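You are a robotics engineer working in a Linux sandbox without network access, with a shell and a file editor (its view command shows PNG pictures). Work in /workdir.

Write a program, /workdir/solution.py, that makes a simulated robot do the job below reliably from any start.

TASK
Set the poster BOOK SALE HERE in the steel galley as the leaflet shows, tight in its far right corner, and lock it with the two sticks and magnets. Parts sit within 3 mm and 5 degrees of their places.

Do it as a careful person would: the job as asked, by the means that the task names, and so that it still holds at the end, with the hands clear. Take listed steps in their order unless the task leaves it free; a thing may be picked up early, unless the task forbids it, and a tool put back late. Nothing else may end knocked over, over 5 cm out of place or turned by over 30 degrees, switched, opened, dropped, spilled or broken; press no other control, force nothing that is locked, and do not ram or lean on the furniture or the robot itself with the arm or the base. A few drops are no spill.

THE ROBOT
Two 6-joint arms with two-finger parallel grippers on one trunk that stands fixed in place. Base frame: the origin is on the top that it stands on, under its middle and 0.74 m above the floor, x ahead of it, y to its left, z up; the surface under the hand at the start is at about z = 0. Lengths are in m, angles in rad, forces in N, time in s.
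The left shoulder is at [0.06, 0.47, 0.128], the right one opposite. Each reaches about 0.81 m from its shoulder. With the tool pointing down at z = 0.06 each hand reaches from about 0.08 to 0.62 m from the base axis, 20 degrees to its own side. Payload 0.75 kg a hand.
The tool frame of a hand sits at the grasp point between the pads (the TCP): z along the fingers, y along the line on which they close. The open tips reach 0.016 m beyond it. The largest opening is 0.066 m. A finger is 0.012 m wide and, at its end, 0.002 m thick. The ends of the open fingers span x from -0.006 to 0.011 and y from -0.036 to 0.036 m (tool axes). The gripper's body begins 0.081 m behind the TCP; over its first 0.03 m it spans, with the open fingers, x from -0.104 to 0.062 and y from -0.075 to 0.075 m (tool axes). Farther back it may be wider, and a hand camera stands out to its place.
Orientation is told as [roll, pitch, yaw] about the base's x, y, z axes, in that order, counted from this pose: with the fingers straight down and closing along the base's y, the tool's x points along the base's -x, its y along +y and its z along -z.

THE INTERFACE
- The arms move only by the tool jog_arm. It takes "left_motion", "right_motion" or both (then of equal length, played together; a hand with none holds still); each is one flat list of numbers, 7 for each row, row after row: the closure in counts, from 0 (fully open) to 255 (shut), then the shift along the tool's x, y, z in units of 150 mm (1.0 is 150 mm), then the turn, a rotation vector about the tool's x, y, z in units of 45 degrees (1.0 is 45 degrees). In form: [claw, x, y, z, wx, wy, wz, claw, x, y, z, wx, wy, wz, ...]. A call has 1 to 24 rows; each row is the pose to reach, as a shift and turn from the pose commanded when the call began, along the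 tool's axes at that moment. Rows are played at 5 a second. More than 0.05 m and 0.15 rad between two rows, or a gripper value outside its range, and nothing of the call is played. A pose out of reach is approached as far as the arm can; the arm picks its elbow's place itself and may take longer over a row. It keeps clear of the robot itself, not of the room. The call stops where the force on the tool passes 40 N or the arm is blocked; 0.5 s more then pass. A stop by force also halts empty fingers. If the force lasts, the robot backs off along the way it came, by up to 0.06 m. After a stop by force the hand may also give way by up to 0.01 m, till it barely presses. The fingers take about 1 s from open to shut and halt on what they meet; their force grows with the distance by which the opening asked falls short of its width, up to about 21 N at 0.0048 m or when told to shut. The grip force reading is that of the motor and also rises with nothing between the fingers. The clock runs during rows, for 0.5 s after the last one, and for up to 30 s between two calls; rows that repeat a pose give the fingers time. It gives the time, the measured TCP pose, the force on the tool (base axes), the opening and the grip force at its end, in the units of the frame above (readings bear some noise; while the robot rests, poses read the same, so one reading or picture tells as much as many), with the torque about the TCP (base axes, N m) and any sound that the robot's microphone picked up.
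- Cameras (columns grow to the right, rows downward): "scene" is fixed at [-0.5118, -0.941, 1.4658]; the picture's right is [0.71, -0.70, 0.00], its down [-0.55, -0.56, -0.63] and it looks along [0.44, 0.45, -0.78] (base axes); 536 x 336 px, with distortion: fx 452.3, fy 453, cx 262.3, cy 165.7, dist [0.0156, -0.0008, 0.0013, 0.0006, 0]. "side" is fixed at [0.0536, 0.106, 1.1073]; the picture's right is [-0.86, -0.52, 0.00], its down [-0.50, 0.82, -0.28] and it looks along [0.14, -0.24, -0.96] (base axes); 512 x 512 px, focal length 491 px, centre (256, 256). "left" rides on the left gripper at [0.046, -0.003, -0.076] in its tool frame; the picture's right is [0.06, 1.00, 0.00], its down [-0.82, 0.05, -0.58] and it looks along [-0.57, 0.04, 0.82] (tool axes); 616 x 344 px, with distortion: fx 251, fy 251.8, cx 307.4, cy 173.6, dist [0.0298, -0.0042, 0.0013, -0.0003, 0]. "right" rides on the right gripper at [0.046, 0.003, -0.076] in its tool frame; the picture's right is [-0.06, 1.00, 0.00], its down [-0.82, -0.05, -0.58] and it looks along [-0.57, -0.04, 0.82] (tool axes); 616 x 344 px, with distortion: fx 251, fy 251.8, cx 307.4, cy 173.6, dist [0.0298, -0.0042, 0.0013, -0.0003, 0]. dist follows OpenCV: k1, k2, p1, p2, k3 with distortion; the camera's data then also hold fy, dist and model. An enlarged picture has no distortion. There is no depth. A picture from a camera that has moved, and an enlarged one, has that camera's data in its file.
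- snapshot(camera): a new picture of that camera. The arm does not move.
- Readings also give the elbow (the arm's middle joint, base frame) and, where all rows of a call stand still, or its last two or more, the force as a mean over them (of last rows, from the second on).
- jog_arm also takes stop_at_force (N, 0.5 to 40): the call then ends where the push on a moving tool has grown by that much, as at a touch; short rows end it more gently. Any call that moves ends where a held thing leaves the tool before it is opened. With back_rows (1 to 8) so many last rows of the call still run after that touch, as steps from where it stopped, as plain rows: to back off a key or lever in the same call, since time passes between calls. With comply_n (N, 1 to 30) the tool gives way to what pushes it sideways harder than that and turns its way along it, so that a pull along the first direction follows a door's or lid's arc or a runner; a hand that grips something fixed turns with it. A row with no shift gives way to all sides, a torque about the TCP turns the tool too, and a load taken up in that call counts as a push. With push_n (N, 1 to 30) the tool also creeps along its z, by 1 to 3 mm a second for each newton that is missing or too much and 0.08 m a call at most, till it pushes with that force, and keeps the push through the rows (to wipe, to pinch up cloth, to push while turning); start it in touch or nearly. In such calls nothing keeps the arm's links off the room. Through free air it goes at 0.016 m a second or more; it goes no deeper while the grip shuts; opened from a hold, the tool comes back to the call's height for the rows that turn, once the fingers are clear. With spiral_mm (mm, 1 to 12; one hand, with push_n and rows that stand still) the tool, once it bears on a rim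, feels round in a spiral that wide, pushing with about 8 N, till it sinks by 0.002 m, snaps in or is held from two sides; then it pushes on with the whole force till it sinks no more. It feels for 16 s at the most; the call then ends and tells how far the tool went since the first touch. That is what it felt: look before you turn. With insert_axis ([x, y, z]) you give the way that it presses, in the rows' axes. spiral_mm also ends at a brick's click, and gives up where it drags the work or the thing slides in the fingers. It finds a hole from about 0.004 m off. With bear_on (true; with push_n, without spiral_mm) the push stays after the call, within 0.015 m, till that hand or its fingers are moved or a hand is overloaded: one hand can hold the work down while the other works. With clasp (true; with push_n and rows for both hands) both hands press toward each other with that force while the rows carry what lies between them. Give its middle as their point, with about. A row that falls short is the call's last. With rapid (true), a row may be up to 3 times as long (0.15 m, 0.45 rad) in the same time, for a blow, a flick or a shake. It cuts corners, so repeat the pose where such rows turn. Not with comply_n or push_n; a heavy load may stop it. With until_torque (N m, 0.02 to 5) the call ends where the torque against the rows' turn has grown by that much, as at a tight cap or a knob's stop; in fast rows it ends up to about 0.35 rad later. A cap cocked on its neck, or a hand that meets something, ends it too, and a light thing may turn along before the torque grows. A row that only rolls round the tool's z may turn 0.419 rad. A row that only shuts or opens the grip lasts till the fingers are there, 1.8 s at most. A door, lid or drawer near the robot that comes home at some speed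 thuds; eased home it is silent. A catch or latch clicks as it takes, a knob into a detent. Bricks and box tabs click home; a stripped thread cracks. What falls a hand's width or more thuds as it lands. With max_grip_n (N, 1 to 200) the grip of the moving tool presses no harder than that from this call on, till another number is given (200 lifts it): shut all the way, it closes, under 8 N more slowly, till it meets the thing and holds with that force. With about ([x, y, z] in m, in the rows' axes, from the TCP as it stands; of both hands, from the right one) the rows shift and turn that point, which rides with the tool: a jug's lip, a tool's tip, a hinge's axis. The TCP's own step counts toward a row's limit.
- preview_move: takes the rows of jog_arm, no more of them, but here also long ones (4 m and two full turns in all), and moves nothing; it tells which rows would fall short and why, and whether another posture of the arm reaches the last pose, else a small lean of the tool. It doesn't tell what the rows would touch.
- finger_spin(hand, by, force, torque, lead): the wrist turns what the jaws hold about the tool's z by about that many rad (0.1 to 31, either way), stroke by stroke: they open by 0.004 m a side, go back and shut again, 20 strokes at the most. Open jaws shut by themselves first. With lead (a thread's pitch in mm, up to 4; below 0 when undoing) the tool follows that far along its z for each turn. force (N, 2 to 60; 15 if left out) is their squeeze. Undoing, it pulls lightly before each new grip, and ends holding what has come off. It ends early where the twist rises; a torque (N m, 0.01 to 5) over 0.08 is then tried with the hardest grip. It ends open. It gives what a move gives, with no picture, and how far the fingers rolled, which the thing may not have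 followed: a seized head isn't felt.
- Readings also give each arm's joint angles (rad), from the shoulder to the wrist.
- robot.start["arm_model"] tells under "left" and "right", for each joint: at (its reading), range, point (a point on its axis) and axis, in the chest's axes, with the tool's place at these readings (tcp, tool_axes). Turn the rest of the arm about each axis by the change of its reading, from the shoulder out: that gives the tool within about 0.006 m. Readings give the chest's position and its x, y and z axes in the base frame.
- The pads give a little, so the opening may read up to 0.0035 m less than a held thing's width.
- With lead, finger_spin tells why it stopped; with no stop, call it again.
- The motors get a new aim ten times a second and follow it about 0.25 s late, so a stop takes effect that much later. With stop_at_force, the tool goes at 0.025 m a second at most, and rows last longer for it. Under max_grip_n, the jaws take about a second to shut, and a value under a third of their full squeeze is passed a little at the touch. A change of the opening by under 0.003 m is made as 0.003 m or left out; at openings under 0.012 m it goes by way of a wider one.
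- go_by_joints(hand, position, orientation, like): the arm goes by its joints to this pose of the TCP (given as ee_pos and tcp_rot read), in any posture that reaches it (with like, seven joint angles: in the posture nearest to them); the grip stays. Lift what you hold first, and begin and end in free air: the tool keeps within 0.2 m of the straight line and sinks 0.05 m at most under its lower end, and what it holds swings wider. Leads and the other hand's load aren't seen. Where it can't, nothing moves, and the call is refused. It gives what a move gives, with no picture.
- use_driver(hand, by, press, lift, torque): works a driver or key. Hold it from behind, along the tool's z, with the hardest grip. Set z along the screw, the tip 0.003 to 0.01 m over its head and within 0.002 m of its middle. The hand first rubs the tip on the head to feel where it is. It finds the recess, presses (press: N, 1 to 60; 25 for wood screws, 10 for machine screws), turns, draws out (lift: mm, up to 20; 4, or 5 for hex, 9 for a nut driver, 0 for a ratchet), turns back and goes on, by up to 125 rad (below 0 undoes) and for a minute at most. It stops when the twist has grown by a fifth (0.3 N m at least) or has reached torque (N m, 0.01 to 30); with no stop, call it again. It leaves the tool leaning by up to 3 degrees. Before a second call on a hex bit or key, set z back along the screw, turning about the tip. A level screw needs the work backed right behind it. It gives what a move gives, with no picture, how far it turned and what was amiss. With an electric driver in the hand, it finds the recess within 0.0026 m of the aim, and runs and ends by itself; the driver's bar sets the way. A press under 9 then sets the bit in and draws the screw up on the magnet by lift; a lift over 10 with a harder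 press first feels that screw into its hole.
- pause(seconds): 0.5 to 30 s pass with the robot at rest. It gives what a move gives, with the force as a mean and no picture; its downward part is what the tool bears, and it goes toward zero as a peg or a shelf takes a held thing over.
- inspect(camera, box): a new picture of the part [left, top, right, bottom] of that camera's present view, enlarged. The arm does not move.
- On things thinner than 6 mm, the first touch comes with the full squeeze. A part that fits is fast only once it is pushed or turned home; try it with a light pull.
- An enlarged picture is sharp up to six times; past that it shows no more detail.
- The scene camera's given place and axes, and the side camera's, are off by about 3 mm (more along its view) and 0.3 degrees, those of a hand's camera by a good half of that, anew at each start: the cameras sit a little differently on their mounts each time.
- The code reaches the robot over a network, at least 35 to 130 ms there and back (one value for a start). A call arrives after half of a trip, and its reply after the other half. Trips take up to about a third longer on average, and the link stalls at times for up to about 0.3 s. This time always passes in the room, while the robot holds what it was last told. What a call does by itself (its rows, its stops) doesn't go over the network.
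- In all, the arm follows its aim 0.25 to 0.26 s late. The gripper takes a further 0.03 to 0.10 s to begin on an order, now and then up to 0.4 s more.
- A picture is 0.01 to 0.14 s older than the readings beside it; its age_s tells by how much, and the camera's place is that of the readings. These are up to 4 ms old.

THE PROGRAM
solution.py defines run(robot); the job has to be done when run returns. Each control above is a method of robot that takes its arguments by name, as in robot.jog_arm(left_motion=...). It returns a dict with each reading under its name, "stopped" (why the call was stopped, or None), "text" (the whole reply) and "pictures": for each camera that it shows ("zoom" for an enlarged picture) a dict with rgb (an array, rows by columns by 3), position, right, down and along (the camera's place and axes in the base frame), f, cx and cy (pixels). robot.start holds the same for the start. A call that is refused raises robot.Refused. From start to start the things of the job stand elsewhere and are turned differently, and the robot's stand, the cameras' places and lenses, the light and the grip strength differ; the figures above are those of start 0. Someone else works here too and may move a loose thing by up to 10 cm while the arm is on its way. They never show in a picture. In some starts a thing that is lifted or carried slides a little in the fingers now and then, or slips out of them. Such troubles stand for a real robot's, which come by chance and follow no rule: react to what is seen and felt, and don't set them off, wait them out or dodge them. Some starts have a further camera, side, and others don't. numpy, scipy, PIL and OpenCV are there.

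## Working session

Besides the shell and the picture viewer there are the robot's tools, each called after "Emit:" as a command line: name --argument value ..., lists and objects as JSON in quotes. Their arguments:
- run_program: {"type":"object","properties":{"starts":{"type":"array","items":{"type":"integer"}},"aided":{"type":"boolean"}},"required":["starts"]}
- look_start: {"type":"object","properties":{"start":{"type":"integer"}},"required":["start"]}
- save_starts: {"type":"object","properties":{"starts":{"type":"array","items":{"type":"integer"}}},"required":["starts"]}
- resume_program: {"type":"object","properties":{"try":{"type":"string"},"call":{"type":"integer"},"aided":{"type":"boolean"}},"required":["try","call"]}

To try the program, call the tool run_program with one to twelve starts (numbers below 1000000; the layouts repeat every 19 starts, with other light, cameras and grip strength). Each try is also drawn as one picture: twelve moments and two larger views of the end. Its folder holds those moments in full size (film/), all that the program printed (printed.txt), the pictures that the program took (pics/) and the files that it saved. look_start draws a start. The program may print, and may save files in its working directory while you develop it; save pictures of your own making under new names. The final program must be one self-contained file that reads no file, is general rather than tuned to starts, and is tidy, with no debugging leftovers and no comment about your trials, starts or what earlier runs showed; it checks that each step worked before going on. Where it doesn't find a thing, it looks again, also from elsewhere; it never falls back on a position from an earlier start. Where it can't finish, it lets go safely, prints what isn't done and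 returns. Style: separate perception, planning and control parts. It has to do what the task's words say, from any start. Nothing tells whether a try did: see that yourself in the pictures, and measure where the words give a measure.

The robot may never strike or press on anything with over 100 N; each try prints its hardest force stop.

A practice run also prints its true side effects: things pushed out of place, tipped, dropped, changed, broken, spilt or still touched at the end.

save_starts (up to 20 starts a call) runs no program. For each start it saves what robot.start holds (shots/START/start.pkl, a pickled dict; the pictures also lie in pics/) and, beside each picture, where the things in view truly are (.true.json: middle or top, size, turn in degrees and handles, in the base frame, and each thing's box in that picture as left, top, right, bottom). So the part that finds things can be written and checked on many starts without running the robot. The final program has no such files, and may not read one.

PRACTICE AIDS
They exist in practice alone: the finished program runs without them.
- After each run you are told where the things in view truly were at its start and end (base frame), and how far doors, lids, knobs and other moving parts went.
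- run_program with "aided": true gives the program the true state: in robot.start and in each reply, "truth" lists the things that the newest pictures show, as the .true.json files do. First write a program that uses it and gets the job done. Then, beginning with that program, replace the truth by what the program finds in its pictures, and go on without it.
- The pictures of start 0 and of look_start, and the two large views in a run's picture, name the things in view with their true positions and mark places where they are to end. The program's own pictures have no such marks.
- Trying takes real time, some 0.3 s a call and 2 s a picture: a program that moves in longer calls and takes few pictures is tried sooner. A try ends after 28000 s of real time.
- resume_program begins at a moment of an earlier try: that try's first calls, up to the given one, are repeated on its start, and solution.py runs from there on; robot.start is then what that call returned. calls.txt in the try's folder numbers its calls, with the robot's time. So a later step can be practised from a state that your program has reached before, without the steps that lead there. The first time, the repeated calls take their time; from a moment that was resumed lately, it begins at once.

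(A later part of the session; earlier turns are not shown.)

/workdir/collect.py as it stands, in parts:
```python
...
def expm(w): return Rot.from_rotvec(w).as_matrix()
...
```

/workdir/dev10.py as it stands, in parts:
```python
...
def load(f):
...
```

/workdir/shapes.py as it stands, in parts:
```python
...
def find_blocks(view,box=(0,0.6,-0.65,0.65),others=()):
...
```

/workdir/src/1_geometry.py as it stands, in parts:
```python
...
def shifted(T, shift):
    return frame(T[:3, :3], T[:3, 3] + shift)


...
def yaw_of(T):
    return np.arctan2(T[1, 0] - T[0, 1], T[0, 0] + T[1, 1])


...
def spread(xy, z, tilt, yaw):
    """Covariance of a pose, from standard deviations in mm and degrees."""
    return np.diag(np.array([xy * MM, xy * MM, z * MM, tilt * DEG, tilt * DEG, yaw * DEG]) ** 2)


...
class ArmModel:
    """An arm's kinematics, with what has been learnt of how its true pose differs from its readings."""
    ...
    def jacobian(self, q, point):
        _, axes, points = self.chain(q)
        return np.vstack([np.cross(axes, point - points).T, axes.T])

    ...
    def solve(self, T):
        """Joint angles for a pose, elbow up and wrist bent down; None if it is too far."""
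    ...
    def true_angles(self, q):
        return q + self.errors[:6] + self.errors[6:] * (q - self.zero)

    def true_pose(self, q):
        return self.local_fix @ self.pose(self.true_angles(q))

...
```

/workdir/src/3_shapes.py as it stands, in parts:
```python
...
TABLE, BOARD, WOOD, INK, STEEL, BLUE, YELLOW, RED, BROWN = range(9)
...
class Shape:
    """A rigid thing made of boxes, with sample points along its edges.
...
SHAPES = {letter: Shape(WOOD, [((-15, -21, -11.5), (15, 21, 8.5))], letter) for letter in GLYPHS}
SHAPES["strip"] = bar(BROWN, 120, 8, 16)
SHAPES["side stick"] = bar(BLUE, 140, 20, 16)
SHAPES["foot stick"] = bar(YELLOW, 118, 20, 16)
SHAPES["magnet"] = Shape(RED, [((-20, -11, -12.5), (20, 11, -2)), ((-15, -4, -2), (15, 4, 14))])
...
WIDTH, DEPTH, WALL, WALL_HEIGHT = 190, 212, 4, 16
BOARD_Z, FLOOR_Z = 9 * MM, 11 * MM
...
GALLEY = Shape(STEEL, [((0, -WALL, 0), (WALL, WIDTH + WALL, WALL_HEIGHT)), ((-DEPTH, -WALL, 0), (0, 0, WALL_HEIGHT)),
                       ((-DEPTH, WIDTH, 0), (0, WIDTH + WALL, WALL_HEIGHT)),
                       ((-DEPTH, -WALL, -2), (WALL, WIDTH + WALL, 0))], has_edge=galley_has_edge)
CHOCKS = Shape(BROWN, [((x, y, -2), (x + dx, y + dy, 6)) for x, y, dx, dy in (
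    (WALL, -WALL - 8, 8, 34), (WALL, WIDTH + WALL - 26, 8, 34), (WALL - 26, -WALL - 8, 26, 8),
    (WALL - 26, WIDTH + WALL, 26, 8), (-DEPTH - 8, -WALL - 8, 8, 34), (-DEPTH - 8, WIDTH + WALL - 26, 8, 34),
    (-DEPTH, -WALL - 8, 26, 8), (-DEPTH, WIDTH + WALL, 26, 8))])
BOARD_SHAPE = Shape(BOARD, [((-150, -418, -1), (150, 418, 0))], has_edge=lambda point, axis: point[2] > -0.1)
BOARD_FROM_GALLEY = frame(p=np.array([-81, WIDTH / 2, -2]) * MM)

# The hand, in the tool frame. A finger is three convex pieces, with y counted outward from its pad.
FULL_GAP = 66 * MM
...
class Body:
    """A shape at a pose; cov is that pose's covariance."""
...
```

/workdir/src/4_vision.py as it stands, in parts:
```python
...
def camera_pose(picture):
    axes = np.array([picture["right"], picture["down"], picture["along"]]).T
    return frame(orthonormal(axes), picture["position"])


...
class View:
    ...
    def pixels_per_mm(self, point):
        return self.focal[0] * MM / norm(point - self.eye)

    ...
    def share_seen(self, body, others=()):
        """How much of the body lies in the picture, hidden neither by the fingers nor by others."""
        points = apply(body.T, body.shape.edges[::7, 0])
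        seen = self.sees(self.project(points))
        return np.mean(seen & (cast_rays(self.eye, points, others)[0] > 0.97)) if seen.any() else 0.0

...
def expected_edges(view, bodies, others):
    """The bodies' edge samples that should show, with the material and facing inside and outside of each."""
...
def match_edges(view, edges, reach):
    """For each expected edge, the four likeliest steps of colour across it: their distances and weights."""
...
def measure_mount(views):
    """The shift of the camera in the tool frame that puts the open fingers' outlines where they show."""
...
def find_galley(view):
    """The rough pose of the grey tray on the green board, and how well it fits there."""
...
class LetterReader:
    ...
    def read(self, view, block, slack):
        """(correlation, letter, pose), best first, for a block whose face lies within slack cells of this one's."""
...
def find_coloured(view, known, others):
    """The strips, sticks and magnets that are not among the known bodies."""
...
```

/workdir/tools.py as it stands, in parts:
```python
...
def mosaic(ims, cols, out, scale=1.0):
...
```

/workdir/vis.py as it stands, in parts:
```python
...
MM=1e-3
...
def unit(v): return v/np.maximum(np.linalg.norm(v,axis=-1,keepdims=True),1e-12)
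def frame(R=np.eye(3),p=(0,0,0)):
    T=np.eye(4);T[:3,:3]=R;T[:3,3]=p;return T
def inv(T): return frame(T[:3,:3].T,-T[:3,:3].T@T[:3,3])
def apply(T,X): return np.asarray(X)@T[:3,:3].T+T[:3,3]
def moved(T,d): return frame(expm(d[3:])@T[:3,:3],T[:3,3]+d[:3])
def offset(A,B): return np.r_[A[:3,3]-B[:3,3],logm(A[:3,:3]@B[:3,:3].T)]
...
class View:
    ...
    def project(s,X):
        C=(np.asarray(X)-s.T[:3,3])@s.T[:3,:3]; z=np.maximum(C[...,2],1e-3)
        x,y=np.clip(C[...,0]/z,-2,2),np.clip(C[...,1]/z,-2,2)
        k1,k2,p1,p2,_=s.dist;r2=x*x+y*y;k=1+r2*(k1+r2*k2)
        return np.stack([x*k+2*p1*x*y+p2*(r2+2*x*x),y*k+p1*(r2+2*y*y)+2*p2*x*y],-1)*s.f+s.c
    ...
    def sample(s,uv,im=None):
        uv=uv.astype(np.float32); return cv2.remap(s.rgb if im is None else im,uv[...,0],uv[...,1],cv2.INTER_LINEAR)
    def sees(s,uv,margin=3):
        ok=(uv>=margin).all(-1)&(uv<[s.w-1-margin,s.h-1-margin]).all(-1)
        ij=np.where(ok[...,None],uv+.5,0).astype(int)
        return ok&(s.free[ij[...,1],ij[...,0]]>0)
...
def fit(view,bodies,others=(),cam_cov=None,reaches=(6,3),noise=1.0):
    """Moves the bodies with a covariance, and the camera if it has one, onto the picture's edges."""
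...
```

```bash
cd /workdir; cat dev10.py | head -30
cat > src/5_scene.py <<'EOF'


# ======================================================================================
# Perception: the scene, from many pictures
# ======================================================================================

class Scene:
    """What is known of the galley, the board, the leaflet and the loose parts."""

    def __init__(self, galley_pose):
        self.galley = Body("galley", galley_pose, shape=GALLEY)
        self.board = Body("board", galley_pose @ BOARD_FROM_GALLEY, shape=BOARD_SHAPE)
        self.leaflet = []
        self.parts = []

    def chocks(self):
        return Body("chocks", self.galley.T, shape=CHOCKS)

    def fixtures(self):
        return [self.galley, self.chocks(), self.board]

    def level(self, points, margin=0.0):
        """The height of the ground under points; the board and the galley count margin wider."""
        on_board = (np.abs(apply(inv(self.board.T), points)[..., :2]) < BOARD_SHAPE.size[:2] / 2 + margin).all(-1)
        return np.where(self.in_galley(points, margin), FLOOR_Z, np.where(on_board, BOARD_Z, 0.0))

    def in_galley(self, points, margin=0.0):
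        local = apply(inv(self.galley.T), points)[..., :2] - np.array([-DEPTH, WIDTH]) * MM / 2
        return (np.abs(local) < np.array([DEPTH, WIDTH]) * MM / 2 + margin).all(-1)

    def laid_flat(self, part):
        """The part's pose set square on the ground, if it nearly is so and all on one level; else None."""
        up = np.abs(part.T[2, :3]).argmax()
        normal = part.T[:3, up] * np.sign(part.T[2, up])
        T = frame(expm(np.arccos(min(normal[2], 1)) * unit(np.cross(normal, EZ))) @ part.T[:3, :3], part.centre)
        corners = apply(T, part.shape.corners)
        levels = np.r_[self.level(corners, 2 * MM), self.level(corners, -2 * MM)]
        if self.in_galley(part.centre, -3 * MM) and self.in_galley(corners, 3 * MM).all():
            levels = np.array([FLOOR_Z])
        sink = corners[:, 2].min() - levels[0]
        doubt = np.sqrt(np.diag(part.cov))
        lift = np.abs((part.corners() - corners)[:, 2]).max()
        if np.ptp(levels) == 0 and abs(sink) < 2.5 * MM + 2 * doubt[2] and lift < 2.5 * MM + doubt[2]:
            return shifted(T, -sink * EZ)
        return None

    def expectation(self, part):
        """Where a part is expected in a new picture: mean and covariance."""
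        flat = self.laid_flat(part)
        if flat is None:
            return part.T, part.cov + spread(1, 1, 1, 1)
        keep = np.array([1, 1, 0, 0, 0, 1])
        return flat, part.cov * np.outer(keep, keep) + spread(1, 0.2, 0.4, 1)

    def observe(self, view):
        """Fits the camera and the parts in its view; drops parts that are gone and adds new ones."""
        self._refit(view)
        self.discover(view)

    def _refit(self, view):
        near = [part for part in self.parts if view.pixels_per_mm(part.centre) > 0.6 and view.share_seen(part) > 0.2]
        rest = [part for part in self.parts if part not in near] + [self.chocks()]
        expected = [self.expectation(part) for part in near]
        for part, (mean, _) in zip(near, expected):
            part.T = mean
        galley, board = (Body(body.kind, body.T, shape=body.shape) for body in (self.galley, self.board))
        means = [view.T, galley.T, board.T] + [mean for mean, _ in expected]
        prior = block_diag(spread(2, 2, 0.3, 0.3), spread(0.01, 0.01, 0.01, 0.01), spread(1, 0.1, 0.01, 0.2),
                           *[cov for _, cov in expected])
        result = fit(view, [galley, board, *near], rest, (12, 8, 5, 3), prior, means)
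        for part, cov, count, score in zip(near, result.covs[2:], result.count[2:], result.score[2:]):
            part.cov, part.score = cov, score
        for part, count in zip(near, result.count[2:]):
            others = [body for body in self.parts if body is not part]
            if count > 15 and part.score < 0.45 and view.share_seen(part, others) > 0.6:
                self.parts.remove(part)

    def discover(self, view):
        self.parts += find_blocks(view, self.parts, self.fixtures())
        self.parts += find_coloured(view, self.parts + [self.chocks()], [self.galley, self.board])

    def find_leaflet(self, views):
        """Notes the stretch of the board's far side behind which paper stands."""
        slope = self.board.T @ frame(expm(LEAFLET_LEAN * EY), (BOARD_SHAPE.size[0] / 2 + LEAFLET_GAP, 0, -BOARD_Z))
        run = np.arange(-0.7, 0.7, 0.01)
        points = apply(slope, [[(0, y, z) for z in (0.02, 0.03, 0.04, 0.05)] for y in run])
        votes = np.zeros(len(run))
        for view in views:
            pixels = view.project(points)
            r, _, b = np.moveaxis(view.sample(pixels), -1, 0)
            votes += (view.sees(pixels) * np.where(r - b < 0.2 * r, 1, -1)).sum(1)
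        paper = run[np.convolve(np.sign(votes), np.ones(7), "same") > 2]
        if len(paper):
            box = np.array([(0, paper[0] - 0.025, 0), (0.05, paper[-1] + 0.025, 0.31)]) / MM
            self.leaflet = [Body("leaflet", slope, shape=Shape(TABLE, [box]))]


class Calibration:
    """Kalman filter over the errors of both arms' joint readings and the poses of the galley and the board."""

    PLANAR = np.eye(6)[:, [0, 1, 5]]

    def __init__(self, scene, models):
        self.scene, self.models = scene, models
        joints = np.r_[np.array([1, 1, 1, 2.5, 2.5, 2.5]) * DEG, np.full(6, 0.004)]
        self.cov = np.diag(np.r_[joints, joints, 0.03, 0.03, 0.1, 0.015, 0.015, 0.05] ** 2)
        self.cov[24:, 24:] += np.kron([[0, 1], [1, 1]], self.cov[24:27, 24:27])

    def add(self, model, view, q, reaches, guess=None):
        """Learns from a picture taken at the joint readings q; tells whether its edges were found."""
        scene, first = self.scene, 12 * self.models.index(model)
        mean = model.true_pose(q) @ model.mount
        J = model.jacobian(model.true_angles(q), mean[:3, 3])
        H = np.zeros((18, 30))
        H[:6, first:first + 12] = np.c_[J, J * (q - model.zero)]
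        H[6:, 24:] = block_diag(self.PLANAR, self.PLANAR)
        prior = H @ self.cov @ H.T + block_diag(spread(1, 1, 0.15, 0.15), *[spread(0.02, 0.02, 0.01, 0.01)] * 2)
        means = [mean, scene.galley.T, scene.board.T]
        bodies = [Body(body.kind, body.T, shape=body.shape) for body in (scene.galley, scene.board)]
        view.T = mean if guess is None else guess
        result = fit(view, bodies, [scene.chocks(), *scene.parts], reaches, prior, means)
        if result.count @ result.score < max(0.4 * result.count.sum(), 20):
            view.T = mean
            return False
        gain = self.cov @ H.T @ np.linalg.inv(prior)
        change = gain @ np.concatenate([offset(thing.T, mean) for thing, mean in zip([view, *bodies], means)])
        self.cov = self.cov - gain @ (prior - result.cov) @ gain.T
        for i, each in enumerate(self.models):
            each.errors = each.errors + change[12 * i:12 * i + 12]
        scene.galley.T = moved(scene.galley.T, self.PLANAR @ change[24:27])
        scene.board.T = moved(scene.board.T, self.PLANAR @ change[27:])
        return True
EOF
python - <<'EOF'
import re
p='/workdir/src/3_shapes.py'; s=open(p).read()
s=s.replace('''BOARD_FROM_GALLEY = frame(p=np.array([-81, WIDTH / 2, -2]) * MM)
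''','''BOARD_FROM_GALLEY = frame(p=np.array([-81, WIDTH / 2, -2]) * MM)
LEAFLET_GAP, LEAFLET_LEAN = 20 * MM, 30 * DEG  # how far behind the board a leaflet stands, and how it leans back
''')
open(p,'w').write(s)
EOF
cat > build.py <<'EOF'
import glob,sys,os
src=''.join(open(f).read() for f in sorted(glob.glob('/workdir/src/[0-9]*.py')))
open('/workdir/prog.py','w').write(src)
if len(sys.argv)>1:
    if sys.argv[1]=='final': open('/workdir/solution.py','w').write(src)
    else: open('/workdir/solution.py','w').write(src+'\n\n'+''.join(open('/workdir/dbg/'+a+'.py').read() for a in sys.argv[1:]))
EOF
mkdir -p dbg old; mv dev[2-9]*.py dev1[0-9].py collect.py vis.py shapes.py glyphs.py old/ 2>/dev/null
cat > dv.py <<'EOF'
import os
os.environ['OPENBLAS_NUM_THREADS']='1'
import subprocess,pickle,json,time,sys
subprocess.run(['python','/workdir/build.py'])
from prog import *
import prog
from tools import mosaic
np.set_printoptions(precision=2,suppress=True,linewidth=170)
def truth(s): return json.load(open(f'/workdir/shots/{s%19}/pics/000_side.true.json'))['things']
def kind_of(n):
    return n.split()[1].upper() if 'block' in n else 'strip' if 'strip' in n else 'side stick' if 'side' in n else 'foot stick' if 'foot' in n else 'magnet' if 'magnet' in n else None
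def draw(view,bodies,others=(),scale=2):
    im=cv2.resize(np.clip(view.rgb[:,:,::-1]*1.25,0,255).astype(np.uint8),None,fx=scale,fy=scale,interpolation=cv2.INTER_CUBIC)
    im[cv2.resize(view.free,None,fx=scale,fy=scale,interpolation=cv2.INTER_NEAREST)==0,0]=90
    if not bodies: return im
    e=expected_edges(view,bodies,list(others))
    if len(e.owner):
        d,w,t=match_edges(view,e,3)
        hit=(np.minimum(w*2,1)*np.exp(-0.5*d**2)).max(1)
        for u,h in zip(e.pixels,hit): cv2.circle(im,tuple(((u+.5)*scale*8-4).astype(int).tolist()),int(4*scale),(0,255,0) if h>.5 else (0,0,255),-1,cv2.LINE_AA,3)
    for b in bodies:
        if b.kind in SHAPES: cv2.putText(im,b.kind[:5],tuple((view.project(b.centre)*scale+[8,-8]).astype(int).tolist()),0,0.25*scale+.1,(255,255,255),1)
    return im
EOF
cat > t1.py <<'EOF'
from dv import *
s=int(sys.argv[1])
log,am,fx=pickle.load(open(f'runs/005_start{s}/log.pkl','rb'))
start=pickle.load(open(f'shots/{s}/start.pkl','rb'))
def readpose(r,h): return frame(Rotation.from_euler('xyz',r[h+'_tcp_rot']).as_matrix()@TOOL_DOWN,r[h+'_ee_pos'])
M={h:ArmModel(h,start) for h in('left','right')}
V={'left':[],'right':[]}
for h,m in M.items():
    m.read_mount=m.mount=inv(readpose(start,h))@camera_pose(start['pictures'][h])
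    print(h,m.read_mount[:3,3]*1e3,m.solve(readpose(start,h))-m.zero)
for l in log:
    h=l['hand']
    if l['kind']!='snap': r=l['r']; continue
    pic=l['r']['pictures'][h]; V[h].append((pic,r[h+'_finger_gap']))
for h,m in M.items():
    t=time.time()
    sh=measure_mount([(View(p,m.mount,g),g) for p,g in V[h] if g>0.06]); print(sh*1e3,[g for p,g in V[h]],time.time()-t)
    m.mount=shifted(m.mount,sh)
    vs=[]
    for p,g in V[h]:
        v=View(p,m.mount,g); q=m.solve(camera_pose(p)@inv(m.read_mount)); v.T=m.true_pose(q)@m.mount
        t=time.time(); T,sc=find_galley(v); vs.append((sc,T,v,q)); print(h,(v.eye*1e3).round(),round(sc,2),T[:3,3]*1e3,round(yaw_of(T)/DEG),round(time.time()-t,2))
    V[h]=sorted(vs,key=lambda a:-a[0])
scene=Scene(V['left'][0][1]); cal=Calibration(scene,list(M.values()))
ims=[]
for h,m in M.items():
    for i,(sc,T,v,q) in enumerate(V[h]):
        t=time.time()
        ok=cal.add(m,v,q,(24,16,10,6,3,3) if i<2 else (12,8,5,3),scene.galley.T@inv(T)@v.T if i==0 else None)
        print(h,ok,m.errors[:6]/DEG,scene.galley.centre*1e3,round(yaw_of(scene.galley.T)/DEG,2),round(time.time()-t,2))
for h,m in M.items():
    for sc,T,v,q in V[h]:
        P=m.true_pose(q)@m.mount; d=offset(v.T,P); print(d[:3]*1e3,d[3:]/DEG)
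    ims+=[draw(a[2],[scene.galley,scene.board],[scene.chocks()]) for a in V[h][:2]]
mosaic(ims,2,'tmp/a.png',0.75)
print((inv(scene.galley.T)@scene.board.T)[:3,3]*1e3)
EOF
python t1.py 0
```

```text
from kin import *
import pickle,glob
np.set_printoptions(linewidth=220,suppress=True,precision=2)
def load(f):
    d=pickle.load(open(f,'rb')); log,m=d[:2]
    K={h:Kin(m[h]) for h in m}; last={}; out=[]
    for l in log:
        h=l['hand']
        if l['kind']=='snap': continue
        r=l['r'];q=np.array(r[h+'_joint angles'])[J]; qc=K[h].ik(l['p'],l['R'],q)
        p,R,Jm=K[h].fk(q,True)
        if np.abs(q-qc).max()>0.07: last[h]=q,qc; continue
        # gravity features: moment arm of unit masses at elbow, wrist, tcp
        k=K[h]; Rr=np.eye(3);t=np.zeros(3);P=[];A=[]
        for i in range(6):
            A.append(Rr@k.ax[i]);P.append(Rr@k.pt[i]+t); rr=expm(k.ax[i]*(q[i]-k.at[i])); t=t+Rr@(k.pt[i]-rr@k.pt[i]); Rr=Rr@rr
        pts=[(2,P[2]),(3,P[3]),(4,P[4]),(6,p),(6,p+R[:,0]*0.1)]
        G=np.array([[np.cross(x-P[j],[0,0,-1])@A[j] if j<n else 0 for n,x in pts] for j in range(6)])
        if h in last: out.append(dict(h=h,q=q,e=q-qc,dq=q-last[h][0],dc=qc-last[h][1],tau=Jm.T@np.r_[r[h+'_ft_force'],np.array(r[h+'_wrist_torque'])+np.cross(P[4]-p,r[h+'_ft_force'])],G=G,kind=l['kind'],gap=r[h+'_finger_gap']))
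        last[h]=q,qc
    return out
if __name__=='__main__':
  for f in ['runs/004_start1/log.pkl','runs/007_start10/log.pkl','runs/007_start14/log.pkl']:
    D=load(f)
    for h in('right','left'):
        E=[d for d in D if d['h']==h and d['kind']=='jog']
        if len(E)<20: continue
        print(f,h,len(E))
        for j in range(6):
            A=np.array([[d['tau'][j],1,*d['G'][j,[0,2,3]]] for d in E]); y=np.array([d['e'][j] for d in E])
left [ 46.86  -3.29 -75.78] [-0. -0.  0.  0. -0. -0.]
right [ 47.78   2.36 -75.99] [-0. -0. -0.  0.  0. -0.]
[ 1.48  0.67 -1.27] [0.066, 0.066, 0.066, 0.066, 0.066, 0.066, 0.066, 0.066, 0.0, 0.066, 0.066, 0.066] 0.03028106689453125
left [153. 398. 297.] 0.24 [312.83 494.57  11.  ] 3 0.05
left [348. 346. 292.] 0.23 [495.86 497.9   11.  ] -9 0.05
left [171. 148. 293.] 0.28 [ 426.89 -172.31   11.  ] -3 0.05
left [310. 116. 269.] 0.29 [ 540.27 -126.21   11.  ] 18 0.05
left [290.  47. 173.] 0.25 [ 431.86 -182.1    11.  ] -9 0.05
left [355. 124. 170.] 0.42 [ 433.5  -181.35   11.  ] -6 0.05
left [330. 150. 181.] 0.41 [ 425.5  -193.35   11.  ] -6 0.05
left [364. 106. 216.] 0.23 [ 389.55 -198.49   11.  ] -18 0.05
left [291. 128. 217.] 0.23 [ 421.5  -193.35   11.  ] -6 0.04
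left [329.  70. 218.] 0.16 [587.05  34.04  11.  ] -21 0.04
left [265. 266. 190.] 0.1 [454.89 331.69  11.  ] -3 0.04
left [254. 447. 371.] 0.24 [465.48 532.7   11.  ] 12 0.05
[-3.53 -0.35  0.78] [0.066, 0.066, 0.066, 0.066, 0.066, 0.066, 0.066, 0.066, 0.0, 0.0659, 0.0659, 0.0659] 0.032120704650878906
right [ 158. -398.  295.] 0.26 [ 659.05 -521.96   11.  ] -21 0.05
right [ 354. -348.  293.] 0.24 [ 715.14 -311.42   11.  ] 21 0.05
right [ 176. -149.  291.] 0.53 [ 433.5  -185.35   11.  ] -6 0.05
right [ 315. -116.  268.] 0.4 [ 437.98 -182.55   11.  ] -12 0.05
right [291. -49. 173.] 0.3 [ 460.83 -173.43   11.  ] 3 0.05
right [ 354. -118.  170.] 0.35 [ 476.27 -102.21   11.  ] 18 0.05
right [ 328. -143.  182.] 0.53 [ 438.89 -148.31   11.  ] -3 0.05
right [ 359. -105.  213.] 0.38 [ 437.36 -155.61   11.  ] 6 0.05
right [ 295. -124.  216.] 0.29 [ 411.86 -182.1    11.  ] -9 0.05
right [330. -75. 215.] 0.45 [ 438.89 -192.31   11.  ] -3 0.05
right [ 268. -268.  188.] 0.13 [ 647.05 -517.96   11.  ] -21 0.05
right [ 257. -446.  370.] 0.24 [ 667.05 -521.96   11.  ] -21 0.05
left True [-0.23 -0.33 -0.09  3.11  2.38  1.74] [ 416.07 -186.43   11.  ] -2.68 0.04
left True [-0.1  -0.26 -0.13  2.91  1.92  2.85] [ 420.83 -186.92   11.  ] -1.75 0.03
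left True [-0.04 -0.35 -0.27  3.05  1.96  2.84] [ 418.58 -187.75   11.  ] -2.11 0.01
left True [-1.04 -0.16 -0.31  3.2   1.75  3.35] [ 432.34 -181.59   11.  ] -0.57 0.01
left True [-0.88 -0.21 -0.19  3.16  1.6   3.67] [ 432.93 -181.54   11.  ] -0.33 0.01
left True [-0.87  0.18 -0.8   3.09  1.7   3.54] [ 433.88 -183.64   11.  ] -0.46 0.01
left True [-0.87  0.11 -0.71  3.08  1.64  3.62] [ 434.05 -183.35   11.  ] -0.4 0.01
left True [-0.66  0.13 -0.75  3.06  1.68  3.58] [ 431.33 -184.74   11.  ] -0.6 0.01
left True [-0.67  0.08 -0.65  3.07  1.63  3.52] [ 430.95 -184.68   11.  ] -0.65 0.01
left True [ 0.01  0.1  -0.62  3.08  1.57  3.48] [ 423.08 -188.98   11.  ] -1.33 0.01
left True [-0.16  0.04 -0.54  3.07  1.53  3.36] [ 424.51 -188.01   11.  ] -1.26 0.01
left True [-0.17  0.06 -0.54  3.07  1.55  3.38] [ 424.73 -187.96   11.  ] -1.23 0.01
right True [-0.82 -0.45  1.09 -1.24  0.31 -1.16] [ 439.43 -179.3    11.  ] 0.02 0.03
right True [-0.64  0.44  0.27 -1.88  0.75 -1.66] [ 442.47 -179.12   11.  ] 0.36 0.04
right True [-0.04  0.07  0.67 -1.8   0.73 -0.8 ] [ 438.22 -181.37   11.  ] -0.01 0.01
right True [ 0.18  0.03  0.84 -1.94  0.62 -0.49] [ 437.37 -181.77   11.  ] -0.06 0.02
right True [ 0.13  0.12  0.78 -1.89  0.63 -0.56] [ 437.45 -181.77   11.  ] -0.06 0.02
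right True [ 0.1   0.2   0.6  -1.8   0.79 -0.62] [ 436.89 -181.52   11.  ] -0.06 0.01
right True [ 0.1   0.3   0.48 -1.8   0.81 -0.63] [ 437.21 -181.12   11.  ] -0.03 0.01
right True [ 0.13  0.25  0.56 -1.82  0.76 -0.66] [ 437.2  -181.15   11.  ] -0.0 0.01
right True [ 0.17 -0.14  1.09 -1.8   0.51 -0.6 ] [ 436.11 -182.69   11.  ] -0.07 0.01
right True [ 0.27 -0.37  1.42 -1.75  0.4  -0.41] [ 434.62 -183.6    11.  ] -0.18 0.01
right True [ 0.33 -0.37  1.4  -1.75  0.42 -0.34] [ 434.26 -183.5    11.  ] -0.19 0.01
right True [ 0.36 -0.22  1.14 -1.76  0.58 -0.36] [ 434.58 -182.84   11.  ] -0.14 0.01
[-5.63 -0.26  1.08] [ 0.49  0.1  -2.37]
[-5.62 -0.92  1.07] [ 0.41  0.15 -1.34]
[-7.94 -1.76  4.17] [ 0.2   0.25 -1.52]
[-0.2   2.12  1.52] [-0.    0.25  0.09]
[-1.66  0.34  0.77] [0.06 0.16 0.08]
[-0.97  1.27  1.12] [0.05 0.12 0.07]
[-0.68  0.72  0.09] [0.09 0.09 0.19]
[-0.73 -0.65  0.79] [ 0.24 -0.04 -0.26]
[-1.41 -0.37  0.41] [ 0.01  0.15 -0.14]
[-5.98 -3.62 -0.41] [ 0.02  0.15 -0.98]
[-4.78 -3.55  1.02] [-0.14 -0.21 -0.85]
[-2.66 -2.14  0.09] [ 0.03 -0.   -0.82]
[ 6.16 -4.36  1.26] [ 0.8   0.08 -0.18]
[ 5.47  1.99 -1.47] [-0.39 -0.21  0.65]
[2.04 2.72 1.52] [ 0.41 -0.25  0.24]
[ 1.2   0.96 -1.2 ] [-0.04 -0.36  0.04]
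[ 2.21  1.1  -1.5 ] [ 0.03 -0.09 -0.06]
[ 3.88 -1.11  0.38] [0.09 0.11 0.36]
[ 2.47  1.21 -1.49] [-0.02 -0.15  0.02]
[1.98 0.69 0.05] [ 0.05 -0.06  0.34]
[ 0.64  1.21 -1.23] [ 0.06 -0.1   0.12]
[ 0.45  1.54 -1.68] [ 0.23 -0.17 -0.08]
[ 0.18  0.37 -0.17] [ 0.1  -0.17  0.03]
[-0.24  0.2   1.31] [ 0.01 -0.05 -0.  ]
[-78.51  97.    -2.  ]
```

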